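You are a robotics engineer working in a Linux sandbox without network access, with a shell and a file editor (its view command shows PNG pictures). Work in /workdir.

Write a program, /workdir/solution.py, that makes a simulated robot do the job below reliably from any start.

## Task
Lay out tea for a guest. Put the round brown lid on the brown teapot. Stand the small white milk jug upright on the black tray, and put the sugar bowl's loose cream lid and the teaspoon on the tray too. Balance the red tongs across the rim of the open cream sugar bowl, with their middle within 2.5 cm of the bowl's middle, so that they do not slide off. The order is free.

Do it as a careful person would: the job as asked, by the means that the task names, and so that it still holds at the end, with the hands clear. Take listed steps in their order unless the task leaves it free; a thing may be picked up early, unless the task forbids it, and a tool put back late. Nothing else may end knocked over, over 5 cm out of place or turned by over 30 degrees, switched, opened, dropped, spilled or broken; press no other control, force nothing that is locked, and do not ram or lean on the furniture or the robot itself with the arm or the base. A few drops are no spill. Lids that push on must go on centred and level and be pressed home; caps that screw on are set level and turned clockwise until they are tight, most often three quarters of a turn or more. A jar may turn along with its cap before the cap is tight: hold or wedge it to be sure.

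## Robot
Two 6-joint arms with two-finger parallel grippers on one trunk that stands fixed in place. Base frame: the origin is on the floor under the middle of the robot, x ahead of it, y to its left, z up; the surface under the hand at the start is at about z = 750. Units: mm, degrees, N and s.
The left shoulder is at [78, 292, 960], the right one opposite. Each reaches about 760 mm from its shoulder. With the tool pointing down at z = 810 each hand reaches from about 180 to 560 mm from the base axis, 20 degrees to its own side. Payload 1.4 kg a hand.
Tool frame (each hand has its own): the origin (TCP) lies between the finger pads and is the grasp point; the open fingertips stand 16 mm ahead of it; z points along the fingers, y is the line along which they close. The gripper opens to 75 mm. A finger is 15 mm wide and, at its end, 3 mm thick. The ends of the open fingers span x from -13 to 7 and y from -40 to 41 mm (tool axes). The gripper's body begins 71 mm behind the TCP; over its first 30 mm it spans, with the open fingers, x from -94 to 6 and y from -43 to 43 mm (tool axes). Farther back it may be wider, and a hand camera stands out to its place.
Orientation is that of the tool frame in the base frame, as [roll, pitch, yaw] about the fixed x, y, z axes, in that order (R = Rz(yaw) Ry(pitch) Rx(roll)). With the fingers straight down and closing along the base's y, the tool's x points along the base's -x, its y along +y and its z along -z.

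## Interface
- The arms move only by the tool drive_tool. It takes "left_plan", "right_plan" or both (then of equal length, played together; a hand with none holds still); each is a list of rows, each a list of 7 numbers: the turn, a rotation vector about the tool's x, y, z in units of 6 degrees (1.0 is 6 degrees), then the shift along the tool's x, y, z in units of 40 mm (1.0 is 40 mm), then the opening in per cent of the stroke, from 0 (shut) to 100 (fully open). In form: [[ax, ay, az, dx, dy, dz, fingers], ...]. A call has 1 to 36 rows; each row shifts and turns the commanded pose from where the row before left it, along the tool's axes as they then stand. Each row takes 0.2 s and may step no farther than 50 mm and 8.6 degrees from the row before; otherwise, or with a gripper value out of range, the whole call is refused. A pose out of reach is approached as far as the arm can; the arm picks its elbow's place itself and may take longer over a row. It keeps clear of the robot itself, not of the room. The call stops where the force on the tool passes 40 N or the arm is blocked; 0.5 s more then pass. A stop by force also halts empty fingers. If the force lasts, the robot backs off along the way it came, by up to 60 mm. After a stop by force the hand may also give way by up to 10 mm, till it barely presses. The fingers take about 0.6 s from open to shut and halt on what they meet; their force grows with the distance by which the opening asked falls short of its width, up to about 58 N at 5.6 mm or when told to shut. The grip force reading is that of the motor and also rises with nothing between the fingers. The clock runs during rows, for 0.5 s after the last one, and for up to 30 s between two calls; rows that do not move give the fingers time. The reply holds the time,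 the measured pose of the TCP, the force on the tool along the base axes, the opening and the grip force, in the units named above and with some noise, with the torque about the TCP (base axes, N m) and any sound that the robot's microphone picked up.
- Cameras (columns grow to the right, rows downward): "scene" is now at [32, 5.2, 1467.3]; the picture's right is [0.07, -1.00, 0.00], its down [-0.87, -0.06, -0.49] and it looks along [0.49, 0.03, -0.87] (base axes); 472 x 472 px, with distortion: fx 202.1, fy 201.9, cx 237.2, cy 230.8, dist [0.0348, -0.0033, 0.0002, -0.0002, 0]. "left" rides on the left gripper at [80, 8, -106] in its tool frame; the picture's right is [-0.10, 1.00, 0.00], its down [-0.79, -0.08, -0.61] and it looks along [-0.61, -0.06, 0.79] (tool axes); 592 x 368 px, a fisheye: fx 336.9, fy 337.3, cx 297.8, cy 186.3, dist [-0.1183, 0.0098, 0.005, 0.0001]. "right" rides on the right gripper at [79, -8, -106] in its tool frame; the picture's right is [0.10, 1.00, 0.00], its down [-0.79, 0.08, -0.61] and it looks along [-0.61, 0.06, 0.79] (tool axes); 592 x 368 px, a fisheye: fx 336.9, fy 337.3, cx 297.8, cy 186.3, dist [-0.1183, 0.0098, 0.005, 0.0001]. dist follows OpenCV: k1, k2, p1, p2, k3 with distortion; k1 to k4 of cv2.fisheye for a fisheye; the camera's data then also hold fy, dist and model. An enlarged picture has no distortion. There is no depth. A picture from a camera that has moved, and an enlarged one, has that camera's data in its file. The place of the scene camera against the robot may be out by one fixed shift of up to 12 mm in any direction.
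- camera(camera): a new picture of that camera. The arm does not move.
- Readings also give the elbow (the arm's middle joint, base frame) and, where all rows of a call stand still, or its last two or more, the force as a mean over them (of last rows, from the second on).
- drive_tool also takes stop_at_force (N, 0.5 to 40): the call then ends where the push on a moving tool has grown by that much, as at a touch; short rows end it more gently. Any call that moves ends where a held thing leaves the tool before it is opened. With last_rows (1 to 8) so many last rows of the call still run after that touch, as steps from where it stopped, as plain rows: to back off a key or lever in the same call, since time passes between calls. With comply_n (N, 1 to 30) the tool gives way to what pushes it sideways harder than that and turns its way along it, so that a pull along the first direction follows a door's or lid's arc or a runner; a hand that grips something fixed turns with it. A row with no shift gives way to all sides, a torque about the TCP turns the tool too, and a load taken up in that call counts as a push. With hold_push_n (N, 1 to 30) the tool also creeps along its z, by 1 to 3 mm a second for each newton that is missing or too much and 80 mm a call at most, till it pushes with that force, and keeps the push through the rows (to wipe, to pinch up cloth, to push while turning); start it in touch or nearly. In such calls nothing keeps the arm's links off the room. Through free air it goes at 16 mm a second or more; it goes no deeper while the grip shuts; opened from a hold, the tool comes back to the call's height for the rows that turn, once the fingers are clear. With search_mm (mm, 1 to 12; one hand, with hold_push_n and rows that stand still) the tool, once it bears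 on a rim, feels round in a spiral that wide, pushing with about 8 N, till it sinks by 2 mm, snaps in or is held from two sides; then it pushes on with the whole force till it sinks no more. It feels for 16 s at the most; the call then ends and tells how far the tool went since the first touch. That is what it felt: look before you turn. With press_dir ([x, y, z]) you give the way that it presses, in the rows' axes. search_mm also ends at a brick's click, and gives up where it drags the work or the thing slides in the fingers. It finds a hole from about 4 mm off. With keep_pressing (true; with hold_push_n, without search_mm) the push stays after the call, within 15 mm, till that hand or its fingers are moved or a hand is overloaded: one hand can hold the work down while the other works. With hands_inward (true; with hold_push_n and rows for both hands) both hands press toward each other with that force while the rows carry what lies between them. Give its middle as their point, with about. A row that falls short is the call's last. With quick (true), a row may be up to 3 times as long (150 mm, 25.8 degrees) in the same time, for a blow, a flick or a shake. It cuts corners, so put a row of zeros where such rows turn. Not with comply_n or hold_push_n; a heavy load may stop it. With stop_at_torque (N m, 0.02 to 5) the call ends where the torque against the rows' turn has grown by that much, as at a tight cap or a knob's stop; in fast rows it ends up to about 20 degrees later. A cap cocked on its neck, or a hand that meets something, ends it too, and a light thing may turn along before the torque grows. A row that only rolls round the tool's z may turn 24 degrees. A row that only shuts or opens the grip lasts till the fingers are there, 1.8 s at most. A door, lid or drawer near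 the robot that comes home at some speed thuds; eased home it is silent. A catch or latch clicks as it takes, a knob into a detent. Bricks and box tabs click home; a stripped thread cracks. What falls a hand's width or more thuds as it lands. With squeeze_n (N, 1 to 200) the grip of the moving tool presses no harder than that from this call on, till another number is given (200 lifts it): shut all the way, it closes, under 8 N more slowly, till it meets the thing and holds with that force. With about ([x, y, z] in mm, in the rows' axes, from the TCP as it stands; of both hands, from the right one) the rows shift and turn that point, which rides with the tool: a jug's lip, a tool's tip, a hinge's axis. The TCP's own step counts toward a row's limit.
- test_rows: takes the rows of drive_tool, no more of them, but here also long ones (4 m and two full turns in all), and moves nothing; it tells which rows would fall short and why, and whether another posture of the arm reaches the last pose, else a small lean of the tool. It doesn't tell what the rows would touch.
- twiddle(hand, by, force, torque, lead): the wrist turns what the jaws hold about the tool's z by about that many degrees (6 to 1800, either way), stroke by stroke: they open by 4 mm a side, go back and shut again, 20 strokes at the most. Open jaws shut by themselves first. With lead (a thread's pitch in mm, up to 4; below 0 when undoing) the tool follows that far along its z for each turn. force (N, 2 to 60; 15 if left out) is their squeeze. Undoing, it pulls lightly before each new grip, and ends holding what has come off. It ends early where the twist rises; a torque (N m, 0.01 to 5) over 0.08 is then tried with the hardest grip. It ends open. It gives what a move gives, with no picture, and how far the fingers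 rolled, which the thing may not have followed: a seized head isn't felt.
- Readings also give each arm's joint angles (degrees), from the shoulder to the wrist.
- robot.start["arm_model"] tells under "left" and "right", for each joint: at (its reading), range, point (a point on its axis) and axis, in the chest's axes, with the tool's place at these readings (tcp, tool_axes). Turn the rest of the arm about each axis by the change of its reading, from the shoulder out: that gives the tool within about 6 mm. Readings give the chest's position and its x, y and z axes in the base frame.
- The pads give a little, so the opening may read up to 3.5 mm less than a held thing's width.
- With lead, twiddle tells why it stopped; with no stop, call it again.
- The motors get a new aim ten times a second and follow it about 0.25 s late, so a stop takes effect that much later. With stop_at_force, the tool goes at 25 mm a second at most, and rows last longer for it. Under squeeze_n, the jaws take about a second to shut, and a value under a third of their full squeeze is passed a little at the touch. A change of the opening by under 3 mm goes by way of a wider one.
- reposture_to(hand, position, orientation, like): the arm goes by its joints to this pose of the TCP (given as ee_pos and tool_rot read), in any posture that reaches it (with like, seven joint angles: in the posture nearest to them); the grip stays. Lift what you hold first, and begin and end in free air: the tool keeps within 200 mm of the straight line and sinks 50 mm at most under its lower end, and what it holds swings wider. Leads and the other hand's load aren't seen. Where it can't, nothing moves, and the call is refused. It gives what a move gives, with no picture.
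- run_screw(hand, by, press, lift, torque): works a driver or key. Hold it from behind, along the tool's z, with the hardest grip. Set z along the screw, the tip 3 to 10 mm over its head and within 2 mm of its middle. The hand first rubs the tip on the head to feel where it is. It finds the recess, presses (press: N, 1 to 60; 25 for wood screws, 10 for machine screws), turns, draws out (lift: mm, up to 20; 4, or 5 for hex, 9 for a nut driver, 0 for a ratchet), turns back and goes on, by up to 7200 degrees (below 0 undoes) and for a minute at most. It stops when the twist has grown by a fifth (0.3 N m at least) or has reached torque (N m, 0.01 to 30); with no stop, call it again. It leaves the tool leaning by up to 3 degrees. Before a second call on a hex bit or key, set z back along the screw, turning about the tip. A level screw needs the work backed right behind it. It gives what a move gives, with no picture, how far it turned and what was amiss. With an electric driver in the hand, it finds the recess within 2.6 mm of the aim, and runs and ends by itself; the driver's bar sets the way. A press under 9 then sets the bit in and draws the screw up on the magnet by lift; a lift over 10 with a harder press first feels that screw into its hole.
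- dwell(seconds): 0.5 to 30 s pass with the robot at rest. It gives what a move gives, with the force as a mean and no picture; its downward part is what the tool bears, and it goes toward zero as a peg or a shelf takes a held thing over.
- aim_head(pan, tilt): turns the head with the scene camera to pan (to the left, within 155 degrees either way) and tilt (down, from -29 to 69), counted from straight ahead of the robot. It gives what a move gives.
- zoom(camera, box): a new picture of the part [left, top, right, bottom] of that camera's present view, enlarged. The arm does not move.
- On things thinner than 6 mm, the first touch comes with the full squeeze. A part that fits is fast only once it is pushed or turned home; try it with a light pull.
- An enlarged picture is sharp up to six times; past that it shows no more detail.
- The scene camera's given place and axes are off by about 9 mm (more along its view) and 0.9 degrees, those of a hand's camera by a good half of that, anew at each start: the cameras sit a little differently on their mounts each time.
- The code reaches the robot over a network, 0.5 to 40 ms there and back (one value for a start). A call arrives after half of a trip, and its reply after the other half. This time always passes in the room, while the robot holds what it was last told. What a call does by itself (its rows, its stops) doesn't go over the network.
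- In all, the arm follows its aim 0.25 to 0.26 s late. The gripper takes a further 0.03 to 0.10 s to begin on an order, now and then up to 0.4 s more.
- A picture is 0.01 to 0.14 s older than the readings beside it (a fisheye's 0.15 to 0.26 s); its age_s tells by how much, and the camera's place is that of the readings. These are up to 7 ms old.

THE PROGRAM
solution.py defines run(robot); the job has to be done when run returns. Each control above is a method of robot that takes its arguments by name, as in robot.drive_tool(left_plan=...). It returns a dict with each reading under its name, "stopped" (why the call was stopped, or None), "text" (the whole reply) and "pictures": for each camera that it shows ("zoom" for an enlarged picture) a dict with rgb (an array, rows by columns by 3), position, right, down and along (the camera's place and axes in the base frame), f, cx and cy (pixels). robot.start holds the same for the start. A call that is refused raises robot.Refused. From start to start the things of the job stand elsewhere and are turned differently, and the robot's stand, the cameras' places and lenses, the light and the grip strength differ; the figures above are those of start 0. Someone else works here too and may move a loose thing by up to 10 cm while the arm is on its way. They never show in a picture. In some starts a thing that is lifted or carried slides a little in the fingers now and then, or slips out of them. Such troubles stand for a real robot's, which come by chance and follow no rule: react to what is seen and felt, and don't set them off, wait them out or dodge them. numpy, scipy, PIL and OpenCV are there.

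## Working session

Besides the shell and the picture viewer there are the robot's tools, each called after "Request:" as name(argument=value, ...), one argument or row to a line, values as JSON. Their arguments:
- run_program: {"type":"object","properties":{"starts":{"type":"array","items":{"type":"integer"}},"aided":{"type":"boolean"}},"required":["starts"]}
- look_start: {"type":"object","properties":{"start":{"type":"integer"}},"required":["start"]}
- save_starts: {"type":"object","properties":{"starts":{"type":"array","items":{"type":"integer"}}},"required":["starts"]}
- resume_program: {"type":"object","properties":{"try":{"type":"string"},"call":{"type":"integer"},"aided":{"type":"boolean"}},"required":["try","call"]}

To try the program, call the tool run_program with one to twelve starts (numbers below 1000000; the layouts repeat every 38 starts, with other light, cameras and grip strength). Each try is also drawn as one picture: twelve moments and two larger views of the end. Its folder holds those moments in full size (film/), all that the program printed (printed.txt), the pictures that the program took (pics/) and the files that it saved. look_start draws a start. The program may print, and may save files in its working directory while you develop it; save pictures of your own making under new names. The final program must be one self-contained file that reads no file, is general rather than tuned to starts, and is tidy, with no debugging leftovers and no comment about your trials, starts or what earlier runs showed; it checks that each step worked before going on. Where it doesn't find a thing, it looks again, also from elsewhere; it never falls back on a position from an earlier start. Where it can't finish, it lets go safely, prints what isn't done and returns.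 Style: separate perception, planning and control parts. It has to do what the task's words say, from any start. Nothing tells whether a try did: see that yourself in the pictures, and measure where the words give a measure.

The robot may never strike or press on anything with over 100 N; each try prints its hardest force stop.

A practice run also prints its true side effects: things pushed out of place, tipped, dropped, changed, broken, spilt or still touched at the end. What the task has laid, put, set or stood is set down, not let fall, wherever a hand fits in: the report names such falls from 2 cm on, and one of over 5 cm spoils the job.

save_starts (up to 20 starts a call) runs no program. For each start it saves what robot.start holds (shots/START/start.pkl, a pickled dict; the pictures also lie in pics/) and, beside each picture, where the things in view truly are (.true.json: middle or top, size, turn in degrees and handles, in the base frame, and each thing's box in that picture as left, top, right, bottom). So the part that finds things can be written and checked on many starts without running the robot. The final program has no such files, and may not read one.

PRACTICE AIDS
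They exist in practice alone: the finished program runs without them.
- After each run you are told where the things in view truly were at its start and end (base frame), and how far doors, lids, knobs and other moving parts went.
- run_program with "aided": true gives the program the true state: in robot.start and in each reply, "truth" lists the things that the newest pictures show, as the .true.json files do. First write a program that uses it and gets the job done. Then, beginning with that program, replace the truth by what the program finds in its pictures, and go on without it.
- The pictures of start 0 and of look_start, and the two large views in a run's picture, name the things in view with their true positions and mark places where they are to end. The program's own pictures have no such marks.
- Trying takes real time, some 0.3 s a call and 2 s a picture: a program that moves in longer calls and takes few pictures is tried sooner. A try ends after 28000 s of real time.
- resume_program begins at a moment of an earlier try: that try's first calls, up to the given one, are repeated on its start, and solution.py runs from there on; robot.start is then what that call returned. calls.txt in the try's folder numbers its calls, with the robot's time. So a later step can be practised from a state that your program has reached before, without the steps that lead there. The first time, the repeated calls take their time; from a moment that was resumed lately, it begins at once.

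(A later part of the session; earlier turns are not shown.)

```bash
cd /workdir && cat parts/a_head.py parts/a_kin.py parts/b_view.py parts/c_rims.py
```

```text
"""Lay out tea for a guest with a two-armed robot.

The file has five parts: geometry, perception, calibration, planning and control; the job itself
comes last. Lengths are in mm and angles in degrees, in the robot's base frame unless stated.
"""
import copy
from dataclasses import dataclass, field, replace

import cv2
import numpy as np
from scipy.ndimage import map_coordinates
from scipy.optimize import least_squares
from scipy.spatial.transform import Rotation

# ======================================================================================
# Geometry
# ======================================================================================

HANDS = ('left', 'right')
DESK = 750.0
UP = np.array([0.0, 0.0, 1.0])


def vec(*values):
    return np.array(values, float)


def turn(rotvec):
    """Rotation matrix of a rotation vector in degrees."""
    return cv2.Rodrigues(np.radians(np.asarray(rotvec, float)))[0]


def rotvec_of(matrix):
    return np.degrees(Rotation.from_matrix(matrix).as_rotvec())


def yawed(angle):
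    return turn([0.0, 0.0, angle])


def heading(angle):
    """Level unit vector(s) at the given yaw."""
    a = np.radians(angle)
    return np.stack([np.cos(a), np.sin(a), 0 * a], -1)


def bearing(v):
    return np.degrees(np.arctan2(v[..., 1], v[..., 0]))


def wrap(angle):
    return (angle + 180.0) % 360.0 - 180.0


def level(v):
    return np.asarray(v, float) * [1.0, 1.0, 0.0]


def span(v):
    """Level length of vector(s)."""
    return np.hypot(v[..., 0], v[..., 1])


def pointing(yaw, pitch):
    """Tool axes with the fingers `pitch` off straight down towards `yaw`, closing level."""
    yaw, pitch = np.broadcast_arrays(np.radians(yaw), np.radians(pitch))
    cy, sy, cp, sp = np.cos(yaw), np.sin(yaw), np.cos(pitch), np.sin(pitch)
    return np.stack([np.stack([-cp * cy, -cp * sy, -sp], -1),
                     np.stack([-sy, cy, 0 * cy], -1),
                     np.stack([sp * cy, sp * sy, -cp], -1)], -1)


@dataclass
class Pose:
    """A place `p` and axes `R` (as columns)."""
    p: np.ndarray
    R: np.ndarray

    def __matmul__(self, other):
        return Pose(self.p + self.R @ other.p, self.R @ other.R)

    def inverse(self):
        return Pose(-self.R.T @ self.p, self.R.T)

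    def apply(self, points):
        return np.asarray(points) @ self.R.T + self.p

    def local(self, points):
        return (np.asarray(points) - self.p) @ self.R

    def shifted(self, by):
        return Pose(self.p + by, self.R)

    def toward(self, other, share):
        return Pose(self.p + share * (other.p - self.p), turn(share * rotvec_of(other.R @ self.R.T)) @ self.R)


# ---- The arms: joints are base, shoulder, elbow, wrist pitch, wrist side and roll ----

SHOULDERS = {'left': vec(60, 300, 960), 'right': vec(60, -300, 960)}
SHOULDER_OUT, UPPER_ARM, FOREARM, WRIST_LINK = 20.0, 264.0, vec(245, 60), 74.0
WRIST_TO_TCP = vec(44, 0, 166.3)


def joints_for(hand, p, R):
    """Joint angles for TCP places and axes (any number), and by how many mm the arm could stretch further."""
    wrist = p - R @ WRIST_TO_TCP - SHOULDERS[hand]
    base = bearing(wrist)
    out, z = heading(base), R[..., 2]
    pitch = np.arctan2((z * out).sum(-1), -z[..., 2])
    side = np.arcsin(np.clip((z * heading(base + 90)).sum(-1), -1, 1))
    ahead = np.cos(pitch)[..., None] * out + np.sin(pitch)[..., None] * UP
    roll = np.arctan2(-(R[..., 1] * ahead).sum(-1), -(R[..., 0] * ahead).sum(-1))
    r, h = span(wrist) - SHOULDER_OUT - WRIST_LINK * np.sin(pitch), wrist[..., 2] + WRIST_LINK * np.cos(pitch)
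    a, b, d = UPPER_ARM, np.hypot(*FOREARM), np.hypot(r, h)
    bend = np.arccos(np.clip((d * d - a * a - b * b) / (2 * a * b), -1, 1))
    shoulder = np.arctan2(r, h) - np.arctan2(b * np.sin(bend), a + b * np.cos(bend))
    elbow = bend + np.arctan2(FOREARM[1], FOREARM[0])
    angles = [np.radians(base), shoulder, elbow, np.pi - pitch - shoulder - elbow, side, roll]
    return np.degrees(np.stack(angles, -1)), a + b - d


def pose_at(hand, joints):
    """The TCP's pose at the given joint angles."""
    base, shoulder, elbow, wrist, side, roll = joints
    slants = np.radians(np.cumsum([90, shoulder - 90, elbow, -90, 90 + wrist]))
    lengths = vec(SHOULDER_OUT, UPPER_ARM, *FOREARM, WRIST_LINK)
    R = pointing(base, 180 - shoulder - elbow - wrist) @ turn([-side, 0, 0]) @ turn([0, 0, -roll])
    return Pose(SHOULDERS[hand] + lengths @ np.sin(slants) * heading(base) + lengths @ np.cos(slants) * UP
                + R @ WRIST_TO_TCP, R)


# ======================================================================================
# Perception
# ======================================================================================

class View:
    """A picture with its camera: projects points, casts rays and holds derived images."""

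    def __init__(self, picture):
        self.rgb = np.asarray(picture['rgb'], np.float32)
        u, _, v = np.linalg.svd(np.c_[picture['right'], picture['down'], picture['along']])
        self.pose = Pose(vec(*picture['position']), u @ v)
        self.focal = vec(picture['f'], picture.get('fy', picture['f']))
        self.centre = vec(picture['cx'], picture['cy'])
        self.dist = picture.get('dist')
        self.fisheye = picture.get('model') == 'fisheye'
        self.valid = np.ones(self.rgb.shape[:2], bool)
        self.layers = {}

    def seen_from(self, pose):
        """The same picture, taken to be seen from another camera pose."""
        other = copy.copy(self)
        other.pose = pose
        return other

    def project(self, points):
        q = self.pose.local(points)
        x, y, z, k = q[..., 0], q[..., 1], q[..., 2], self.dist
        if self.fisheye:
            r = np.hypot(x, y)
            t = np.minimum(np.arctan2(r, z), 1.6)
            scale = t * (1 + k[0] * t**2 + k[1] * t**4 + k[2] * t**6 + k[3] * t**8) / np.maximum(r, 1e-9)
            u, v = x * scale, y * scale
        else:
            u, v = x / np.maximum(z, 1.0), y / np.maximum(z, 1.0)
            if k is not None:
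                r2 = np.minimum(u * u + v * v, 5.0)
                scale = 1 + k[0] * r2 + k[1] * r2**2 + k[4] * r2**3
                u, v = (u * scale + 2 * k[2] * u * v + k[3] * (r2 + 2 * u * u),
                        v * scale + k[2] * (r2 + 2 * v * v) + 2 * k[3] * u * v)
        return np.stack([u, v], -1) * self.focal + self.centre

    def rays(self, pixels):
        n, k = (np.atleast_2d(pixels) - self.centre) / self.focal, self.dist
        if self.fisheye:
            r = np.linalg.norm(n, axis=1)
            t = r.copy()
            for _ in range(20):
                t = r / (1 + k[0] * t**2 + k[1] * t**4 + k[2] * t**6 + k[3] * t**8)
            d = np.c_[n * (np.sin(t) / np.maximum(r, 1e-9))[:, None], np.cos(t)]
        else:
            if k is not None:
                n = cv2.undistortPoints(n[:, None], np.eye(3), np.array(k))[:, 0]
            d = np.c_[n, np.ones(len(n))]
        return d / np.linalg.norm(d, axis=1)[:, None] @ self.pose.R.T

    def at_height(self, pixels, z):
        d = self.rays(pixels)
        return self.pose.p + d * ((z - self.pose.p[2]) / d[:, 2])[:, None]

    def shows(self, pixels, border=1):
        height, width = self.valid.shape
        u, v = pixels[..., 0], pixels[..., 1]
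        inside = (u >= border) & (u <= width - 1 - border) & (v >= border) & (v <= height - 1 - border)
        return inside & self.valid[np.clip(v, 0, height - 1).astype(int), np.clip(u, 0, width - 1).astype(int)]

    def layer(self, name):
        """One colour feature as an image, on a log scale on which the desk is about zero."""
        if name not in self.layers:
            self.layers[name] = np.ascontiguousarray(LAYERS[name](self), np.float32)
        return self.layers[name]

    def values(self, name, points):
        """A layer's values at 3D points; NaN where they are out of view."""
        pixels = self.project(points)
        return np.where(self.shows(pixels), sample(self.layer(name), pixels), np.nan)


def sample(image, pixels):
    grid = np.clip(pixels, -9, 9999).astype(np.float32).reshape(-1, pixels.shape[-2], 2)
    found = cv2.remap(image, grid[..., 0], grid[..., 1], cv2.INTER_LINEAR, borderMode=cv2.BORDER_REPLICATE)
    return found.reshape(pixels.shape[:-1] + image.shape[2:])


def blur(image, sigma):
    return cv2.GaussianBlur(image, (0, 0), sigma)


def log_colour(view):
    """Log colour relative to the desk, which is the commonest of the brighter colours."""
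    pixels = view.rgb[view.valid][::7]
    desk = np.median(pixels[pixels.sum(1) >= np.percentile(pixels.sum(1), 45)], 0)
    return np.log((blur(view.rgb, 0.8) / desk + 0.07) / 1.07)


def oddness(view):
    """How far a pixel stands out from its neighbourhood, as thin bright or dark metal does."""
    light, blue = view.layer('light'), view.layer('blue')
    usual = cv2.medianBlur(np.clip(light * 60 + 180, 0, 255).astype(np.uint8), 41) / np.float32(60) - 3
    usual_blue = cv2.medianBlur(np.clip(blue * 120 + 128, 0, 255).astype(np.uint8), 41) / np.float32(120) - 128 / 120
    return np.minimum(np.abs(light - usual) + np.maximum(blue - usual_blue, 0), 0.6) / 0.6


def glints(view):
    """Where a small highlight on something dark is near."""
    light, patch = view.layer('light'), cv2.getStructuringElement(cv2.MORPH_ELLIPSE, (13, 13))
    ground = cv2.morphologyEx(light, cv2.MORPH_OPEN, patch)
    return cv2.dilate(ramp(light - ground, 0.4, 0.9) * ramp(light, -0.6, -0.1) * ramp(ground, -0.4, -0.7), patch)


LAYERS = {
    'colour': log_colour,
    'light': lambda v: np.log(np.exp(v.layer('colour')).mean(2)),
    'dark': lambda v: -v.layer('light'),
    'red': lambda v: v.layer('colour')[..., 0] - v.layer('colour')[..., 1],
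    'blue': lambda v: v.layer('colour')[..., 2] - v.layer('colour')[..., 0],
    'brown': lambda v: ramp(v.layer('red'), 0.15, 0.3) * ramp(v.layer('blue'), -0.25, -0.45),
    'scarlet': lambda v: ramp(v.layer('red'), 0.6, 1.1),
    'black': lambda v: ramp(v.layer('light'), -0.8, -1.4),
    'china': lambda v: ramp(v.layer('blue'), 0.03, 0.15) + 0.5 * ramp(v.layer('light'), 0.0, 0.3),
    'unlike desk': lambda v: np.maximum(ramp(v.layer('light'), -0.8, -1.3), ramp(np.abs(v.layer('blue')), 0.15, 0.3)),
    'odd': oddness,
    'glint': glints,
}


def ramp(x, zero, one):
    return np.clip((x - zero) / (one - zero), 0.0, 1.0)


def plan_view(views, eye, x_range, y_range, step=1.0, z=DESK):
    """Redraw views that share one eye as if it looked straight down; a pixel is `step` mm at height z."""
    xs, ys = np.arange(x_range[1], x_range[0], -step), np.arange(y_range[1], y_range[0], -step)
    grid = np.stack(np.broadcast_arrays(xs[:, None], ys[None, :], z), -1)
    total, weight = np.zeros(grid.shape, np.float32), np.zeros(grid.shape[:2], np.float32)
    for view in views:
        pixels = view.project(grid)
        size = vec(*view.rgb.shape[1::-1])
        inward = np.minimum(pixels, size - pixels).min(-1)
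        w = view.shows(pixels) * np.clip(inward / 20, 0.01, 1) * (view.focal[0] / 200) ** 4
        total += w[..., None] * sample(view.rgb, pixels)
        weight += w
    plan = View(dict(rgb=total / np.maximum(weight, 1e-9)[..., None], position=eye,
                     right=[0, -1, 0], down=[-1, 0, 0], along=[0, 0, -1], f=(eye[2] - z) / step,
                     cx=(ys[0] - eye[1]) / step, cy=(xs[0] - eye[0]) / step))
    plan.valid = weight > 0
    return plan


def match_exposure(tile, overview):
    """Scale an enlarged picture's colours to those of the whole picture."""
    height, width = tile.rgb.shape[:2]
    pixels = np.stack(np.meshgrid(np.arange(4.0, width, 8), np.arange(4.0, height, 8)), -1)
    there = overview.project(tile.pose.p + 1000 * tile.rays(pixels.reshape(-1, 2))).reshape(pixels.shape)
    own = sample(blur(tile.rgb, 3), pixels).reshape(-1, 3)
    other = sample(overview.rgb, there).reshape(-1, 3)
    good = (np.minimum(own, other).min(1) > 25) & (np.maximum(own, other).max(1) < 240)
    if good.sum() > 50:
        tile.rgb = tile.rgb * np.median(other[good] / own[good], 0)


# ---- Round things are found and measured by their rims ----

TEAPOT, POT_LID, JUG, BOWL_LID, BOWL, TONGS, SPOON, TRAY = (
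    'teapot', 'teapot lid', 'milk jug', 'sugar bowl lid', 'sugar bowl', 'tongs', 'teaspoon', 'tray')


@dataclass(frozen=True)
class Edge:
    """The outer (side 1) or inner (side -1) outline of a ring-shaped rim; `layer` is higher inside it."""
    radius: float
    tube: float
    height: float
    side: int
    layer: str


RIMS = {
    POT_LID: (Edge(34.3, 2.0, 8.5, 1, 'red'),),
    BOWL_LID: (Edge(37.2, 2.0, 8.0, 1, 'light'),),
    TEAPOT: (Edge(34.7, 2.0, 91.2, -1, 'dark'),),
    BOWL: (Edge(37.4, 2.0, 63.0, -1, 'dark'), Edge(36.9, 2.0, 63.0, 1, 'light')),
    JUG: (Edge(29.7, 1.5, 98.5, -1, 'dark'), Edge(29.3, 1.5, 98.5, 1, 'light')),
}
ROUND = heading(np.arange(0.0, 360.0, 5.0))


def outline(view, edge, pose):
    """Pixels of a rim's outline for a thing at `pose`, with their outward normals."""
    circle = edge.radius * ROUND + edge.height * UP
    sight = circle - pose.local(view.pose.p)
    across = np.abs(sight[:, 2:]) * ROUND + (sight * ROUND).sum(1, keepdims=True) * UP
    across /= np.linalg.norm(across, axis=1, keepdims=True)
    pixels = view.project(pose.apply(circle + edge.side * edge.tube * across))
    along = np.roll(pixels, -1, 0) - np.roll(pixels, 1, 0)
    normals = np.c_[along[:, 1], -along[:, 0]] / (np.linalg.norm(along, axis=1, keepdims=True) + 1e-9)
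    return pixels, normals * np.sign(((pixels - pixels.mean(0)) * normals).sum())


def trace(view, edge, pose, reach):
    """Rays, in the camera's axes, through the steps in the picture within `reach` pixels of the outline."""
    pixels, normals = outline(view, edge, pose)
    steps = np.arange(-reach - 1, reach + 1.01, 0.5)
    probes = pixels[:, None] + steps[None, :, None] * normals[:, None]
    profile = map_coordinates(view.layer(edge.layer), [probes[..., 1], probes[..., 0]], order=1)
    fall = profile[:, :-2] - profile[:, 2:]
    best = np.argmax(fall * np.exp(-0.5 * (steps[1:-1] / reach) ** 2), 1)
    rows, inner = np.arange(len(fall)), np.clip(best, 1, fall.shape[1] - 2)
    before, peak, after = fall[rows, inner - 1], fall[rows, inner], fall[rows, inner + 1]
    fine = np.clip(0.5 * (before - after) / np.minimum(before - 2 * peak + after, -1e-6), -1, 1)
    good = view.shows(probes).all(1) & (best == inner) & (peak > 0.015)
    found = pixels + (steps[1:-1][inner] + 0.5 * fine)[:, None] * normals
    return view.rays(found)[good] @ view.pose.R


def rim_gaps(camera, rays, edge, pose):
    """By how many radians each ray of a camera misses the rim's outline."""
    eye, d = pose.local(camera.p), rays @ camera.R.T @ pose.R
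    reach = (edge.height - eye[2]) / np.minimum(d[:, 2], -0.05)
    hit = eye + reach[:, None] * d
    r = span(hit) + 1e-9
    outward = (d[:, :2] * hit[:, :2]).sum(1) / r
    return ((r - edge.radius) * np.abs(d[:, 2]) / np.hypot(outward, d[:, 2]) - edge.side * edge.tube) / reach


@dataclass
class Sighting:
    """A round thing as measured in one view; `support` is the share of its rim that the picture bears out."""
    pose: Pose
    support: float
    traces: list


def fit_rim(view, name, guess, rise=0.0, lean=0.0, reaches=(5, 3, 2)):
    """Fit a round thing's pose to its rim; `rise` (mm) and `lean` (degrees) say how far those may differ."""
    pivot = RIMS[name][0].height * UP
    spread = vec(20.0, 20.0, max(rise, 0.01), max(lean, 0.01), max(lean, 0.01))
    scale = view.focal[0]

    def posed(x):
        R = guess.R @ turn([x[3], x[4], 0.0])
        return Pose(guess.apply(pivot + x[:3]) - R @ pivot, R)

    def gaps(x):
        pose = posed(x * spread)
        return scale * np.concatenate([rim_gaps(view.pose, rays, edge, pose) for edge, rays in traces])

    x = np.zeros(5)
    for reach in reaches:
        traces = [(edge, trace(view, edge, posed(x * spread), reach)) for edge in RIMS[name]]
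        for _ in range(4):
            miss = gaps(x)
            slope = np.stack([gaps(x + 0.01 * e) - miss for e in np.eye(5)], 1) / 0.01
            weight = 2 / (1 + (miss / (0.3 * reach)) ** 2)
            x -= np.linalg.solve(slope.T * weight @ slope + np.eye(5), slope.T @ (weight * miss) + x)
    pose = posed(x * spread)
    traces = [(edge, rays[np.abs(scale * rim_gaps(view.pose, rays, edge, pose)) < 0.9]) for edge, rays in traces]
    return Sighting(pose, np.mean([len(rays) for _, rays in traces]) / len(ROUND), traces)


def slopes(view, layer):
    """Directions in which a layer falls, as two images of at most unit length."""
    key = 'slopes ' + layer
    if key not in view.layers:
        dy, dx = np.gradient(blur(view.layer(layer), 1.2))
        length = np.hypot(dx, dy) + 0.012
        view.layers[key] = np.stack([-dx, -dy]) / length * view.valid
    return view.layers[key]


def rim_votes(view, name, pose, reach=None):
    """How well the rim fits, from -1 to 1, when shifted by whole pixels; the middle is the unshifted rim.

    With no `reach` the result is as large as the picture and holds the fit of a rim centred on each pixel.
    """
    votes = 0.0
    for edge in RIMS[name]:
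        pixels, normals = outline(view, edge, pose)
        middle = np.round(view.project(pose.apply(edge.height * UP))).astype(int)
        offsets = np.clip(np.round(pixels).astype(int) - middle, -300, 300)
        half = np.abs(offsets).max()
        for image, weights in zip(slopes(view, edge.layer), normals.T):
            kernel = np.zeros((2 * half + 1,) * 2, np.float32)
            np.add.at(kernel, (offsets[:, 1] + half, offsets[:, 0] + half), weights / len(ROUND) / len(RIMS[name]))
            if reach is None:
                votes = votes + cv2.filter2D(image, -1, kernel, borderType=cv2.BORDER_CONSTANT)
            else:
                size = 2 * (reach + half) + 1
                shift = np.float32([[1, 0, reach + half - middle[0]], [0, 1, reach + half - middle[1]]])
                votes = votes + cv2.matchTemplate(cv2.warpAffine(image, shift, (size, size)), kernel, cv2.TM_CCORR)
    return votes


def peaks(image, count, apart):
    """The pixels of the highest values, at least `apart` pixels from each other."""
    image, found = image.copy(), []
    for _ in range(count):
        pixel = cv2.minMaxLoc(image)[3]
        found.append(vec(*pixel))
        cv2.circle(image, pixel, apart, -9.0, -1)
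    return found


def standing(x, y, z=DESK, yaw=0.0):
    return Pose(vec(x, y, z), yawed(yaw))


def disc_colour(view, pose, height, inner, outer):
    """Median light, red and blue over a ring-shaped patch of a thing."""
    points = pose.apply(np.linspace(inner, outer, 6)[:, None, None] * ROUND[::2] + height * UP)
    return vec(*[np.nanmedian(np.r_[view.values(name, points).ravel(), 0]) for name in ('light', 'red', 'blue')])


# Lowest and highest light, red and blue inside each rim.
RIM_COLOURS = {
    POT_LID: ((-1.25, 0.23, -1.0), (-0.3, 0.5, -0.45)),
    BOWL_LID: ((0.05, -0.15, 0.02), (0.8, 0.03, 0.25)),
    TEAPOT: ((-3.0, 0.1, -1.2), (-1.6, 0.9, -0.1)),
    BOWL: ((-1.1, -0.12, -0.2), (0.0, 0.08, 0.3)),
    JUG: ((-1.2, -0.12, 0.04), (-0.1, 0.04, 0.35)),
}


def find_round(plan, name, z=DESK):
    """The best sighting of a round thing standing at height z anywhere in a plan view, or None."""
    edge, (lowest, highest) = RIMS[name][0], RIM_COLOURS[name]
    votes = rim_votes(plan, name, standing(*plan.pose.p[:2], z))
    best, best_score = None, 0.95
    for pixel in peaks(votes, 12, 20):
        x, y, _ = plan.at_height(pixel, z + edge.height)[0]
        colour = disc_colour(plan, standing(x, y, z), edge.height, 8, edge.radius - 7)
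        if np.all(colour > lowest) and np.all(colour < highest):
            seen = fit_rim(plan, name, standing(x, y, z), rise=20)
            centre = plan.at_height(plan.project(seen.pose.apply(edge.height * UP)), z + edge.height)[0]
            score = seen.support + votes[int(pixel[1]), int(pixel[0])]
            if score > best_score and abs(seen.pose.p[2] - z) < 50:
                best, best_score = replace(seen, pose=standing(centre[0], centre[1], z)), score
    return best
```

```bash
cd /workdir && cat parts/d_stencil.py parts/e_hand.py parts/e_scene.py parts/f_calib.py
```

```text
# ---- Other things are found by stencils: points that lie on them and points that lie beside them ----

def line(a, b, count):
    return np.linspace(vec(*a), vec(*b), count)


def oval(x, along, across, z, count):
    return vec(x, 0, z) + heading(np.arange(count) * 360.0 / count) * [along, across, 0]


def both_sides(points):
    return np.r_[points, points * [1, -1, 1]]


def frame(half_x, half_y, z):
    side = np.r_[line((-half_x, half_y, z), (half_x, half_y, z), 24), line((half_x, 0, z), (half_x, half_y, z), 8),
                 line((-half_x, 0, z), (-half_x, half_y, z), 8)]
    return both_sides(side)


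@dataclass(frozen=True, eq=False)
class Stencil:
    """Groups of (layer, weight, points in the thing's frame); the score is the weighted sum of their means."""
    groups: tuple

    def score(self, view, places, yaws):
        """Scores for every place (n, 3) and yaw (m,), as an (m, n) array. Hidden points count as plain."""
        total = 0.0
        for layer, weight, points in self.groups:
            turned = np.stack([points @ yawed(yaw).T for yaw in yaws])
            values = view.values(layer, turned[:, None] + places[None, :, None])
            shown = np.isfinite(values).sum(-1)
            total = total + weight * np.nansum(values, -1) / np.maximum(shown, 0.7 * len(points))
        return total

    def refine(self, view, guess, reach, swing, rounds=3):
        """The best pose and its score within `reach` mm and `swing` degrees of a guess."""
        place, yaw, score = guess.p, bearing(guess.R[:, 0]), 0.0
        for _ in range(rounds):
            steps = np.linspace(-reach, reach, 2 * int(np.clip(reach / 2, 3, 12)) + 1)
            places = place + np.stack(np.meshgrid(steps, steps, [0.0]), -1).reshape(-1, 3)
            yaws = yaw + np.linspace(-swing, swing, 2 * int(np.clip(swing / 2.5, 2, 8)) + 1)
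            scores = self.score(view, places, yaws)
            i, j = np.unravel_index(scores.argmax(), scores.shape)
            place, yaw, score = places[j], yaws[i], scores[i, j]
            reach, swing = steps[1] - steps[0], yaws[1] - yaws[0]
        return standing(*place, yaw), score

    def search(self, plan, z, yaws, shrink=2, count=3):
        """The best few (pose, score) anywhere in a plan view, best first."""
        middle = vec(*plan.pose.p[:2], z)
        images = {layer: cv2.resize(blur(plan.layer(layer) * plan.valid, 0.8 * shrink), None, fx=1 / shrink,
                                    fy=1 / shrink, interpolation=cv2.INTER_NEAREST) for layer, _, _ in self.groups}
        maps = []
        for yaw in yaws:
            total = 0.0
            for layer, image in images.items():
                half = 220 // shrink if shrink > 2 else 120 // shrink
                kernel = np.zeros((2 * half + 1,) * 2, np.float32)
                for _, weight, points in (group for group in self.groups if group[0] == layer):
                    offsets = (plan.project(middle + points @ yawed(yaw).T) - plan.project(middle)) / shrink
                    np.add.at(kernel, tuple(np.round(offsets[:, ::-1].T).astype(int) + half), weight / len(points))
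                total = total + cv2.filter2D(image, -1, kernel, borderType=cv2.BORDER_CONSTANT)
            maps.append(total)
        found = []
        for pixel in peaks(np.max(maps, 0), count, 14 // shrink + 5):
            yaw = yaws[np.argmax([m[int(pixel[1]), int(pixel[0])] for m in maps])]
            found.append(self.refine(plan, standing(*plan.at_height(pixel * shrink, z)[0], yaw), 14, 5))
        return sorted(found, key=lambda item: -item[1])


TRAY_HALF = vec(161, 112)
TRAY_FLOOR = DESK + 5
TONGS_RED = np.r_[both_sides(np.r_[line((-62, 7, 17), (18, 16, 17), 20), line((56, 21, 17), (78, 22, 17), 8)]),
                  line((-88, 0, 17), (-68, 0, 17), 6)]
SPOON_HANDLE = line((-68, 0, 3), (20, 0, 11), 24)
SPOON_BOWL = oval(46, 19, 10, 10, 16)
SPOON_FLANKS = both_sides(line((-66, 11, 0), (10, 11, 0), 12))
SPOON_ENDS = both_sides(np.r_[line((-92, 2, 0), (-74, 2, 0), 4), line((74, 3, 10), (92, 3, 0), 4),
                              line((34, 20, 5), (56, 20, 5), 3), [(16, 11, 5), (67, 13, 10)]])
STENCILS = {
    TONGS: Stencil((('scarlet', 1.0, TONGS_RED),
                    ('scarlet', -0.5, np.r_[both_sides(np.r_[line((-62, 19, 17), (18, 28, 17), 10),
                                                             line((30, 18, 17), (42, 19, 17), 4),
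                                                             line((92, 16, 17), (92, 28, 17), 3)]),
                                            line((0, 0, 17), (80, 0, 17), 10), line((-102, -4, 17), (-102, 4, 17), 3)]))),
    SPOON: Stencil((('odd', 0.5, SPOON_HANDLE), ('odd', 0.4, SPOON_BOWL), ('glint', 0.4, oval(46, 4, 2, 5, 4)),
                    ('odd', -0.6, SPOON_FLANKS), ('odd', -0.4, SPOON_ENDS), ('unlike desk', -0.8, SPOON_FLANKS),
                    ('scarlet', -1.5, np.r_[SPOON_HANDLE, SPOON_BOWL]))),
    TRAY: Stencil((('black', 0.5, frame(*TRAY_HALF - 4, 14)), ('black', 0.5, frame(*TRAY_HALF - 14, 10)),
                   ('black', -0.4, frame(*TRAY_HALF + 5, 14)), ('black', -0.3, frame(*TRAY_HALF + 16, 10)))),
}
POT_HANDLE = np.array([(64, 0, 82), (78, 0, 83), (91, 0, 77), (99, 0, 64), (99, 0, 50), (90, 0, 37), (76, 0, 29)], float)
POT_SPOUT = line((-66, 0, 44), (-103, 0, 89), 7)
JUG_HANDLE = np.array([(38, 0, 84), (48, 0, 86), (58, 0, 83), (67, 0, 74), (71, 0, 62), (68, 0, 50), (58, 0, 39)], float)
JUG_SPOUT = both_sides(line((-37.5, 1, 98.5), (-32, 8.5, 98.5), 5))


def yaw_of_teapot(plan, place):
    yaws = np.arange(0.0, 360.0, 3.0)
    stencil = Stencil((('brown', 1.0, POT_HANDLE), ('brown', 1.0, POT_SPOUT),
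                       ('brown', -0.4, both_sides(np.r_[POT_HANDLE[2:5], POT_SPOUT[3:]] + [0, 20, 0]))))
    return yaws[stencil.score(plan, place[None], yaws).argmax()]


def yaw_of_jug(plan, place):
    yaws = np.arange(0.0, 360.0, 3.0)
    stencil = Stencil((('china', 0.2, JUG_HANDLE), ('china', -0.15, both_sides(JUG_HANDLE + [0, 13, 0])),
                       ('light', 1.0, JUG_SPOUT), ('light', -1.0, line((-29, -5, 98.5), (-29, 5, 98.5), 5))))
    return yaws[stencil.score(plan, place[None], yaws).argmax()]


# ---- The gripper in its own camera ----

FULL_GAP = 75.0
FINGER_APEXES = np.array([(5.7, -39.3, 16.0), (5.7, 39.3, 16.0)])
# Sections of a finger: z, least and greatest x, and thickness.
FINGER = np.array([(16, -6, 6.5, 3), (0, -21, 6.5, 7.5), (-20, -40, 6.5, 13), (-40, -68, 6.5, 19), (-62, -94, 7, 26)], float)


def finger_points(gap, sign):
    """Points along the edges of one finger, in tool axes."""
    z = np.r_[16:-63:-6.0]
    low, high, thick = (np.interp(-z, -FINGER[:, 0], FINGER[:, i]) for i in (1, 2, 3))
    return np.concatenate([np.c_[x, sign * (gap / 2 + y + 0 * z), z] for x in (low, high) for y in (0, thick)])


def hide_gripper(view, mount, gap):
    """Mark the fingers, the gripper's body and the lens's dark corners as not valid in a hand view."""
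    own = view.seen_from(mount)
    height, width = view.valid.shape
    mask = np.zeros((height, width), np.uint8)
    body = np.concatenate([line((x, -70, -62), (x, 70, -62), 9) for x in (7, -94)])
    for part in (finger_points(gap, -1), finger_points(gap, 1), body):
        cv2.fillConvexPoly(mask, cv2.convexHull(np.round(own.project(part)).astype(np.int32)), 1)
    u, v = np.meshgrid(np.arange(width), np.arange(height))
    view.valid = (cv2.dilate(mask, np.ones((7, 7))) == 0) & (np.hypot(u - view.centre[0], v - view.centre[1]) < 315)


def find_mount(views, mount):
    """The camera's place in tool axes, from where the open fingertips show in several of its pictures."""
    brightest = np.max([view.rgb.mean(2) for view in views], 0)
    own = views[0].seen_from(mount)
    across, offsets = [], []
    for apex in FINGER_APEXES:
        corner = own.project(apex) - 36
        grid = corner + np.stack(np.meshgrid(np.arange(0, 72, 0.25), np.arange(0, 84, 0.25)), -1)
        patch = sample(brightest, grid)
        dark = patch < (np.percentile(patch, 4) + np.percentile(patch, 70)) / 2
        labels = cv2.connectedComponents(dark.astype(np.uint8))[1]
        finger = labels == np.argmax(np.bincount(labels[-1][dark[-1]], minlength=2))
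        top = np.argmax(finger.any(1))
        ray = own.rays(vec(grid[top:top + 4][finger[top:top + 4]][:, 0].mean(), grid[top, 0, 1]))[0]
        across.append(np.eye(3) - np.outer(ray, ray))
        offsets.append(across[-1] @ apex)
    place = np.linalg.lstsq(np.concatenate(across), np.concatenate(offsets), rcond=None)[0]
    miss = np.linalg.norm(np.concatenate(across) @ place - np.concatenate(offsets))
    return Pose(place, mount.R) if miss < 2.0 and np.linalg.norm(place - mount.p) < 16 else None


# ---- The whole desk ----

def on_tray(tray, points, margin=0.0):
    return bool(np.all(np.abs(tray.local(points)[..., :2]) < TRAY_HALF - 4 - margin))


def raised(view, pose, height, by):
    """The pose of a thing seen at `pose` if it truly stands `by` mm higher; `height` is that of what was seen."""
    x, y, _ = view.at_height(view.project(pose.apply(height * UP)), pose.p[2] + height + by)[0]
    return Pose(vec(x, y, pose.p[2] + by), pose.R)


def find_spoon(plan, things):
    others = np.concatenate([solids_of(name, pose) for name, pose in things.items() if name != TRAY])
    for pose, score in STENCILS[SPOON].search(plan, DESK, np.arange(0, 360, 7.5), count=8):
        points = pose.apply(np.r_[SPOON_HANDLE, SPOON_BOWL])
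        if score > 0.6 and clearance(points, others) > -2 and abs(pose.p[1]) < 560 and pose.p[0] < 760:
            return pose
    return None


def read_desk(plan):
    """The poses of all things of the job that a plan view shows."""
    things = {name: seen.pose for name in RIMS if (seen := find_round(plan, name))}
    tray, score = STENCILS[TRAY].search(plan, DESK, np.arange(0, 180, 4.0), shrink=4)[0]
    if score > 0.6:
        things[TRAY] = tray
        for name in (JUG, BOWL_LID):
            if name in things and on_tray(tray, things[name].p):
                things[name] = raised(plan, things[name], RIMS[name][0].height, TRAY_FLOOR - DESK)
    for name, yaw_of in ((TEAPOT, yaw_of_teapot), (JUG, yaw_of_jug)):
        if name in things:
            things[name] = standing(*things[name].p, yaw_of(plan, things[name].p))
    tongs, score = STENCILS[TONGS].search(plan, DESK, np.arange(0, 360, 7.5))[0]
    if score > 0.45:
        things[TONGS] = tongs
    if spoon := find_spoon(plan, things):
        things[SPOON] = spoon
    return things


def locate(view, name, guess, reach):
    """The pose of a standing thing within about `reach` mm of a guess in a hand view, or None."""
    if name in RIMS:
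        pixels = int(reach * view.focal[0] / np.linalg.norm(rim_centre(name, guess) - view.pose.p))
        seen = sight_near(view, name, guess, pixels, rise=4.0, lean=0.5)
        dbg('  locate', name, seen and seen.support, seen and seen.pose.p - guess.p)
        return standing(*seen.pose.p, bearing(guess.R[:, 0])) if seen and seen.support > 0.3 else None
    pose, score = STENCILS[name].refine(view, guess, reach, reach / 2)
    dbg('  locate', name, score, pose.p - guess.p, wrap(bearing(pose.R[:, 0]) - bearing(guess.R[:, 0])))
    return pose if score > 0.4 else None


# ======================================================================================
# Calibration
# ======================================================================================

# An arm's errors: six joint zeros, sag at shoulder, elbow and wrist, and the camera's turn on its mount.
ARM_MEAN = vec(0, 0, 0, 0, 0, 0, 0.25, 0.1, 0.5, -0.25, -0.3, 0)
ARM_SPREAD = vec(0.9, 1.1, 1.5, 2.2, 1.3, 3.2, 0.2, 0.2, 0.35, 0.5, 0.4, 0.3)
HEAD_SPREAD = vec(12, 12, 15, 1, 1, 1)
PLAY = 0.25


@dataclass
class ArmModel:
    """Maps the motors' reading of a hand's pose to where the hand truly is, and back."""
    hand: str
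    mount: Pose = None
    errors: np.ndarray = field(default_factory=ARM_MEAN.copy)

    def true(self, reading):
        joints = joints_for(self.hand, reading.p, reading.R)[0]
        levers = np.sin(np.radians(np.cumsum(joints[1:4]))) * [UPPER_ARM, FOREARM[0], 150]
        sag = self.errors[6:9] * np.cumsum(levers[::-1])[::-1] / [400, 300, 100]
        return pose_at(self.hand, joints + self.errors[:6] + np.r_[0, sag, 0, 0])

    def reading_for(self, true):
        reading = true
        for _ in range(5):
            reached = self.true(reading)
            reading = Pose(reading.p + true.p - reached.p, true.R @ reached.R.T @ reading.R)
        return reading

    def camera(self, reading):
        tips, R = FINGER_APEXES.mean(0), turn(self.errors[9:])
        return self.true(reading) @ Pose(tips - R @ tips, R) @ self.mount


@dataclass
class Look:
    """A hand camera's picture with the hand's reading."""
    hand: str
    reading: Pose
    view: View


def corrected(pose, errors):
    return Pose(pose.p + errors[:3], turn(errors[3:]) @ pose.R)


def rim_centre(name, pose):
    return pose.apply(RIMS[name][0].height * UP)


def rough_turn(looks, arm, things):
    """The turn of a hand camera, in its own axes, that brings most expected rims onto rims in its pictures."""
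    reach, steps = 90, np.arange(-11, 11.1, 0.7)
    turns = np.stack(np.meshgrid(steps, steps, np.arange(-8, 8.1, 2)), -1).reshape(-1, 3)
    matrices = Rotation.from_rotvec(turns, degrees=True).as_matrix()
    score = -0.002 * (turns**2).sum(1)
    for look in looks:
        view = look.view.seen_from(arm.camera(look.reading))
        for name, pose in things.items():
            centre = rim_centre(name, pose)
            if np.abs(view.project(centre) - view.centre).max() < 330 and np.linalg.norm(centre - view.pose.p) < 560:
                votes = cv2.dilate(np.maximum(rim_votes(view, name, pose, reach) - 0.3, 0), np.ones((15, 15)))
                shifts = view.project(view.pose.apply(view.pose.local(centre) @ matrices)) - view.project(centre)
                score = score + sample(np.pad(blur(votes, 3), 1), shifts + reach + 1)
    return turns[score.argmax()]


def sight_near(view, name, guess, reach, rise=20.0, lean=0.0):
    """Find a round thing within `reach` pixels of where it is expected; None if it isn't in view."""
    centre = rim_centre(name, guess)
    if view.shows(outline(view, RIMS[name][0], guess)[0]).mean() < 0.3:
        return None
    shift = peaks(rim_votes(view, name, guess, reach), 1, 1)[0] - reach
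    there = view.pose.p + view.rays(view.project(centre) + shift)[0] * np.linalg.norm(centre - view.pose.p)
    return fit_rim(view, name, guess.shifted(there - centre), rise, lean)


def miss_in_sigmas(expected, measured, focal):
    """Differences between two points in a camera's axes, scaled by how well a rim's centre is measured."""
    distance = np.linalg.norm(measured)
    along = (expected - measured) @ measured / distance
    return np.r_[(expected - measured - along * measured / distance) * focal / distance / 0.7, along / distance / 0.015]


class Calibration:
    """Corrects the head camera and both arms, so that all cameras agree on where the round things stand."""

    def __init__(self, plan, names):
        self.head = np.zeros(6)
        self.arms = {hand: ArmModel(hand) for hand in HANDS}
        self.plan_pose = plan.pose
        self.landmarks = {name: plan.pose.local(rim_centre(name, pose)) for name, pose in names.items()}
        self.matches = []

    def things(self, head):
        camera, found = corrected(self.plan_pose, head), {}
        for name, seen in self.landmarks.items():
            ray = camera.R @ seen
            x, y, _ = camera.p + ray * (DESK + RIMS[name][0].height - camera.p[2]) / ray[2]
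            found[name] = standing(x, y)
        return found

    def match(self, looks, turns, reach):
        self.matches = []
        for index, look in enumerate(looks):
            camera = self.arms[look.hand].camera(look.reading)
            view = look.view.seen_from(Pose(camera.p, camera.R @ turn(turns[look.hand])))
            for name, pose in self.things(self.head).items():
                near = np.linalg.norm(pose.p - camera.p) < 600
                seen = near and sight_near(view, name, pose, reach, lean=0.5 if reach < 15 else 4.0)
                if seen and seen.support > 0.5:
                    self.matches.append((index, name, view.pose.local(rim_centre(name, seen.pose))))

    def adjust(self, looks):
        """Least squares over all errors; each look may also have a little play of its own."""
        def unpack(x):
            arms = {hand: replace(self.arms[hand], errors=ARM_MEAN + ARM_SPREAD * part)
                    for hand, part in zip(HANDS, np.split(x[6:6 + 2 * len(ARM_MEAN)], 2))}
            return x[:6] * HEAD_SPREAD, arms, x[6 + 2 * len(ARM_MEAN):].reshape(-1, 3) * PLAY

        def misses(x):
            head, arms, play = unpack(x)
            things = self.things(head)
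            cameras = [corrected(arms[look.hand].camera(look.reading), np.r_[0, 0, 0, own])
                       for look, own in zip(looks, play)]
            return np.array([miss_in_sigmas(cameras[i].local(rim_centre(name, things[name])), seen,
                                            looks[i].view.focal[0]) for i, name, seen in self.matches]).reshape(-1, 4)

        x = np.zeros(6 + 2 * len(ARM_MEAN) + 3 * len(looks))
        for tolerance in (1000, 30, 10, 4, 3, 3):
            miss = misses(x)
            slope = np.stack([(misses(x + 0.01 * e) - miss).ravel() / 0.01 for e in np.eye(len(x))], 1)
            weight = np.repeat(1 / (1 + (miss**2).sum(1) / tolerance**2), 4)
            x -= np.linalg.solve(slope.T * weight @ slope + np.eye(len(x)), slope.T @ (weight * miss.ravel()) + x)
        self.head, self.arms, _ = unpack(x)
        return np.linalg.norm(misses(x), axis=1)

    def solve(self, looks):
        """Returns, for each hand, how many rims in its looks agree with the result."""
        turns = {hand: rough_turn([look for look in looks if look.hand == hand], arm, self.things(self.head))
                 for hand, arm in self.arms.items()}
        for reach in (22, 12, 5):
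            self.match(looks, turns, reach)
            misses = self.adjust(looks)
            turns = dict.fromkeys(HANDS, np.zeros(3))
        self.misses = misses
        agreed = [looks[match[0]].hand for match, miss in zip(self.matches, misses) if miss < 4]
        return {hand: agreed.count(hand) for hand in HANDS}
```

```bash
cd /workdir && cat parts/g_plan.py parts/h_control.py
```

```text
# ======================================================================================
# Planning
# ======================================================================================

def post(radius, top):
    return (0, 0, 0, 0, radius, top)


# Each thing as upright solids: the ends (x, y) of a stroke, its radius and its top, in the thing's frame.
SHAPES = {
    TEAPOT: [post(59, 68), post(49, 85), post(38, 94), (55, 0, 98, 0, 8, 89), (-55, 0, -101, 0, 11, 95)],
    POT_LID: [post(36.5, 12), post(26, 19), post(10, 40)],
    BOWL_LID: [post(39.5, 12), post(26, 16), post(10, 36)],
    JUG: [post(37.5, 55), post(33, 72), post(31, 100), (36, 0, 71, 0, 7, 89), (-28, 0, -33, 0, 7, 100)],
    BOWL: [post(44.5, 50), post(40, 65)],
    TONGS: [(-86, 0, 77, 22, 8, 30), (-86, 0, 77, -22, 8, 30)],
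    SPOON: [(-66, 0, 25, 0, 5, 13), (38, 0, 56, 0, 14, 14)],
    TRAY: [(-158, y, 158, y, 3, 22) for y in (-109, 109)] + [(x, -109, x, 109, 3, 22) for x in (-158, 158)],
}
ROBOT_BASE = np.array([(65, -460, 65, 460, 100, 905)], float)
PAD = vec(0, 0, 10)
HOVER = 45.0
JOINT_RANGE = np.array([(-110, 110), (-88, 118), (14, 175), (-88, 88), (-88, 88), (-118, 118)], float)


@dataclass(frozen=True)
class Grip:
    """How to take a thing: the point between the pads, the opening to come with, and the width when held."""
    point: tuple
    gap: float
    held: tuple
    best_pitch: float
    across: bool = False


GRIPS = {
    POT_LID: Grip((0, 0, 33), 50, (12, 22), 32),
    BOWL_LID: Grip((0, 0, 30), 50, (12, 22), 25),
    JUG: Grip((0, 0, 78), 75, (52, 68), 25),
    SPOON: Grip((-4, 0, 8), 36, (1, 9), 10, across=True),
    TONGS: Grip((-12, 0, 14), 58, (8, 42), 10, across=True),
}


def solids_of(name, pose, parts=slice(None)):
    shape = np.array(SHAPES[name], float)[parts]
    ends = [pose.apply(np.c_[shape[:, i:i + 2], 0 * shape[:, 0]])[:, :2] for i in (0, 2)]
    return np.c_[ends[0], ends[1], shape[:, 4], shape[:, 5] + pose.p[2]]


def obstacles(things, *left_out):
    return np.concatenate([ROBOT_BASE] + [solids_of(name, pose) for name, pose in things.items() if name not in left_out])


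def beside_and_above(points, solids):
    """Level distance and height of points (..., n, 3) from each solid, as two (..., n, solids) arrays."""
    points, solids = points.astype(np.float32)[..., None], solids.astype(np.float32)
    x, y = points[..., 0, :] - solids[:, 0], points[..., 1, :] - solids[:, 1]
    dx, dy = solids[:, 2] - solids[:, 0], solids[:, 3] - solids[:, 1]
    share = np.clip((x * dx + y * dy) / (dx * dx + dy * dy + 1e-6), 0, 1)
    return np.sqrt((x - share * dx) ** 2 + (y - share * dy) ** 2) - solids[:, 4], points[..., 2, :] - solids[:, 5]


def clearance(points, solids):
    return np.maximum(*beside_and_above(points, solids)).min((-1, -2))


def block(xs, ys, zs):
    return np.stack(np.meshgrid(xs, ys, zs), -1).reshape(-1, 3).astype(float)


def hand_points(gap):
    """Points on the fingers, the gripper's body and its camera, in tool axes."""
    fingers = np.r_[finger_points(gap, -1)[::2], finger_points(gap, 1)[::2]]
    return np.r_[fingers, block(np.linspace(-94, 6, 5), np.linspace(-45, 45, 5), [-70]),
                 block([-94, -44, 6], [-45, 45], [-100]), block([-76, -12], [-32, 32], [-135, -170]),
                 block([70, 88, 106], [-22, 0, 22], [-92, -128]), block([25, 48], [-15, 15], [-104])]


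def underside(name):
    """Points round the lower outline of a thing, in its own frame."""
    points = []
    for x0, y0, x1, y1, radius, _ in SHAPES[name]:
        stroke = line((x0, y0, 0), (x1, y1, 0), 1 + int(np.hypot(x1 - x0, y1 - y0) / 18))
        points.append((stroke[:, None] + radius * ROUND[::6 if len(stroke) == 1 else 18]).reshape(-1, 3))
    return np.concatenate(points)


def placed(points, p, R):
    return np.einsum('...ij,nj->...ni', R, points) + p[..., None, :]


def strain(hand, p, R):
    """A cost that grows as poses near the limits of the arm, and is infinite beyond them."""
    joints, spare = joints_for(hand, p, R)
    margin = np.minimum(joints - JOINT_RANGE[:, 0], JOINT_RANGE[:, 1] - joints).min(-1)
    cost = 3 * ramp(spare, 22, 4) + 3 * ramp(margin, 18, 6) + (joints[..., 4] / 45) ** 2 + (joints[..., 5] / 90) ** 2
    return np.where((spare > 4) & (margin > 6), cost, np.inf)


def crowding(gaps):
    return np.where(gaps > 3, 12 * ramp(gaps, 24, 3) ** 2, np.inf)


def pose_costs(hand, p, R, body, solids):
    """The cost of coming straight down to each pose with the given points riding on the tool."""
    costs = np.maximum(strain(hand, p, R), strain(hand, p + HOVER * UP, R))
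    able = np.isfinite(costs)
    costs[able] += crowding(clearance(placed(body, p[able], R[able]), solids))
    return costs


def grasps(name, things):
    """All ways to take a thing as (cost, hand, tool pose), cheapest first."""
    grip, pose, found = GRIPS[name], things[name], []
    point, own_yaw = pose.apply(grip.point), bearing(pose.R[:, 0])
    for hand in HANDS:
        outward = bearing(point - SHOULDERS[hand])
        yaws = own_yaw + vec(0, 180) if grip.across else outward + np.arange(-90, 91, 10.0)
        yaws, pitches = (a.ravel() for a in np.meshgrid(yaws, np.arange(-25 if grip.across else 10, 66, 5.0)))
        R = pointing(yaws, pitches)
        p = point - R @ PAD
        body = hand_points(grip.gap)
        costs = pose_costs(hand, p, R, body, obstacles(things, name)) + ((pitches - grip.best_pitch) / 20) ** 2
        costs += crowding(placed(body[body[:, 2] < -30], p, R)[..., 2].min(-1) - DESK)
        if name == JUG:
            closed = placed(hand_points(grip.held[1]), p, R)
            costs += crowding(clearance(closed, solids_of(JUG, pose, slice(3, 5))) + 2) / 2
            costs += np.where(np.abs(np.sin(np.radians(yaws - own_yaw))) < 0.8, 0, np.inf)
        found += [(costs[i], hand, Pose(p[i], R[i])) for i in np.flatnonzero(np.isfinite(costs))]
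    return sorted(found, key=lambda item: item[0])


POT_LID_SEAT = 87.5
TONGS_SEAT = vec(8, 0, -59)
TRAY_PLACES = {JUG: vec(45, 45, 0), BOWL_LID: vec(0, -45, 0), SPOON: vec(-55, 20, 0)}


def seats(name, things):
    """Where a thing may end: (places, the point of the thing that goes there, costs, what it may touch)."""
    if name == POT_LID:
        return things[TEAPOT].p[None] + POT_LID_SEAT * UP, np.zeros(3), np.zeros(1), TEAPOT
    if name == TONGS:
        return things[BOWL].p[None], TONGS_SEAT * [-1, 1, 1], np.zeros(1), BOWL
    tray = things[TRAY]
    places = tray.apply(block(np.arange(-120, 121, 20), np.arange(-72, 73, 18), [TRAY_FLOOR - DESK]))
    return places, np.zeros(3), (span(places - tray.p - TRAY_PLACES[name]) / 90) ** 2, None


def placings(name, hand, held, things):
    """Ways to set down a thing that sits at `held` in the tool's axes, as (cost, tool pose), cheapest first."""
    places, point, costs, support = seats(name, things)
    upright = held.R.T
    own_yaw = bearing(upright[:, 1]) - 90
    swings = np.arange(-90, 91, 10.0 if support else 22.5)
    yaws = bearing(places - SHOULDERS[hand])[:, None] + swings - own_yaw
    turns = Rotation.from_euler('z', yaws.reshape(-1, 1), degrees=True).as_matrix()
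    R = turns @ upright
    p = np.repeat(places, len(swings), 0) - R @ held.apply(point)
    costs = np.repeat(costs, len(swings)) + np.maximum(strain(hand, p, R), strain(hand, p + HOVER * UP, R))
    order = np.argsort(costs)[:min(200, np.isfinite(costs).sum())]
    p, R, costs = p[order], R[order], costs[order]
    solids, body = obstacles(things, name, support), hand_points(GRIPS[name].gap)
    costs += crowding(clearance(placed(np.r_[body, held.apply(underside(name))], p, R), solids))
    if support:
        costs += crowding(clearance(placed(body[body[:, 2] < -15], p, R), solids_of(support, things[support])))
    return [(costs[i], Pose(p[i], R[i])) for i in np.argsort(costs) if np.isfinite(costs[i])]


def sweep(hand, start, goal, bulge, count):
    """Poses from start to goal round the shoulder, bulging outward by so many mm; the wrist stays unwound."""
    ends = []
    for pose in (start, goal):
        arm, yaw = pose.p - SHOULDERS[hand], bearing(pose.R[:, 1]) - 90
        ends.append(np.r_[bearing(arm), span(arm), pose.p[2], wrap(yaw - bearing(arm))])
    share = np.linspace(0, 1, count)
    angle, radius, z, yaw = (ends[0] + share[:, None] * (ends[1] - ends[0])).T
    p = level(SHOULDERS[hand]) + (radius + bulge * np.sin(np.pi * share))[:, None] * heading(angle) + z[:, None] * UP
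    first, last = (yawed(-end[0] - end[3]) @ pose.R for end, pose in zip(ends, (start, goal)))
    tilts = Rotation.from_rotvec(share[:, None] * rotvec_of(last @ first.T), degrees=True).as_matrix() @ first
    return p, Rotation.from_euler('z', (angle + yaw)[:, None], degrees=True).as_matrix() @ tilts


def route(hand, start, goal, body, solids, margin):
    """The lowest way between two poses that keeps `margin` above everything: (cost, poses), or None."""
    best = None
    for bulge in (0, -50, 50, -110, -180):
        p, R = sweep(hand, start, goal, bulge, 25)
        beside, above = beside_and_above(placed(body, p, R), solids)
        leeway = np.minimum(span(p - start.p), span(p - goal.p))[:, None, None] / 2 + 4
        lift = np.where(beside < np.minimum(margin, leeway), margin - above, 0).max((1, 2)).clip(0)
        run = np.r_[0, np.cumsum(span(np.diff(p, axis=0)) + 2)]
        lift = (lift - np.maximum(np.abs(run - run[:, None]) - 15, 0)).max(1)
        p = p + lift[:, None] * UP
        cost = (run[-1] + np.trapezoid(lift, run) / 15) / 250
        if np.isfinite(strain(hand, p, R)).all() and (best is None or cost < best[0]):
            best = cost, [Pose(*pose) for pose in zip(p, R)] + [goal]
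    return best


@dataclass
class Plan:
    cost: float
    name: str
    hand: str
    grasp: Pose
    release: Pose


LIFT = 28.0


def carry_route(name, hand, start, release, held, things):
    body = np.r_[hand_points(GRIPS[name].held[1]), held.apply(underside(name))]
    return route(hand, start, release.shifted(LIFT * UP), body, obstacles(things, name), 20)


def plan_move(name, things):
    """The cheapest way to take one thing and set it down where it belongs, or None."""
    best, tried = None, set()
    for cost, hand, grasp in grasps(name, things):
        kind = hand, round(grasp.R[2, 2], 3), round(grasp.R[2, 0], 3)
        if best and cost + 1.5 > best.cost:
            break
        if kind in tried and name not in (JUG, SPOON, TONGS):
            continue
        tried.add(kind)
        held = grasp.inverse() @ things[name]
        for more, release in placings(name, hand, held, things)[:3]:
            if best and cost + more > best.cost:
                break
            way = carry_route(name, hand, grasp.shifted(LIFT * UP), release, held, things)
            if way:
                if not best or cost + more + way[0] < best.cost:
                    best = Plan(cost + more + way[0], name, hand, grasp, release)
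                break
    return best


# ======================================================================================
# Control
# ======================================================================================

class Arms:
    """Turns paths into drive rows and keeps track of what each hand was last told."""

    def __init__(self, robot):
        self.robot = robot
        self.state = robot.start
        self.aim = {hand: self.reading(hand) for hand in HANDS}
        self.opening = {hand: min(100.0, self.gap(hand) / FULL_GAP * 100) for hand in HANDS}

    def reading(self, hand):
        R = Rotation.from_euler('xyz', self.state[hand + '_tool_rot'], degrees=True).as_matrix()
        return Pose(vec(*self.state[hand + '_ee_pos']), R)

    def gap(self, hand):
        return self.state[hand + '_finger_gap']

    def rows(self, hand, path, step):
        rows, now = [], self.aim[hand]
        for goal in path:
            count = int(np.ceil(max(np.linalg.norm(goal.p - now.p) / step,
                                    np.linalg.norm(rotvec_of(now.R.T @ goal.R)) / min(7.5, step / 3), 1e-6)))
            for left in range(count, 0, -1):
                after = now.toward(goal, 1 / left)
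                change = now.inverse() @ after
                rows.append([*(rotvec_of(change.R) / 6).tolist(), *(change.p / 40).tolist(), self.opening[hand]])
                now = after
        return rows

    def drive(self, paths, step=40.0, **options):
        """Move hands through poses given as the motors read them. True if nothing cut the move short."""
        plans = {hand: self.rows(hand, path, step) for hand, path in paths.items()}
        length = max(map(len, plans.values()))
        for hand, rows in plans.items():
            rows += [[0.0] * 6 + [self.opening[hand]]] * (length - len(rows))
        for first in range(0, length, 36):
            self.state = self.robot.drive_tool(**{hand + '_plan': rows[first:first + 36]
                                                  for hand, rows in plans.items()}, **options)
            if self.state['stopped'] or 'short by' in self.state['text']:
                for hand, path in paths.items():
                    self.aim[hand] = self.aim_after_stop(hand, path, options)
                return False
        self.aim.update({hand: path[-1] for hand, path in paths.items()})
        return True

    def aim_after_stop(self, hand, path, options):
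        """A touch leaves the command on its line, as far as the tool got; other stops leave it at the tool."""
        now, start = self.reading(hand), self.aim[hand]
        if 'stop_at_force' not in options:
            return now
        way = path[-1].p - start.p
        return start.toward(path[-1], (now.p - start.p) @ way / (way @ way))

    def grip(self, hand, gap, rows=1, **options):
        self.opening[hand] = float(np.clip(gap / FULL_GAP * 100, 0, 100))
        self.drive({hand: [self.aim[hand]] * rows}, **options)

    def wait(self, seconds=0.5):
        self.state = self.robot.dwell(seconds=seconds)
```

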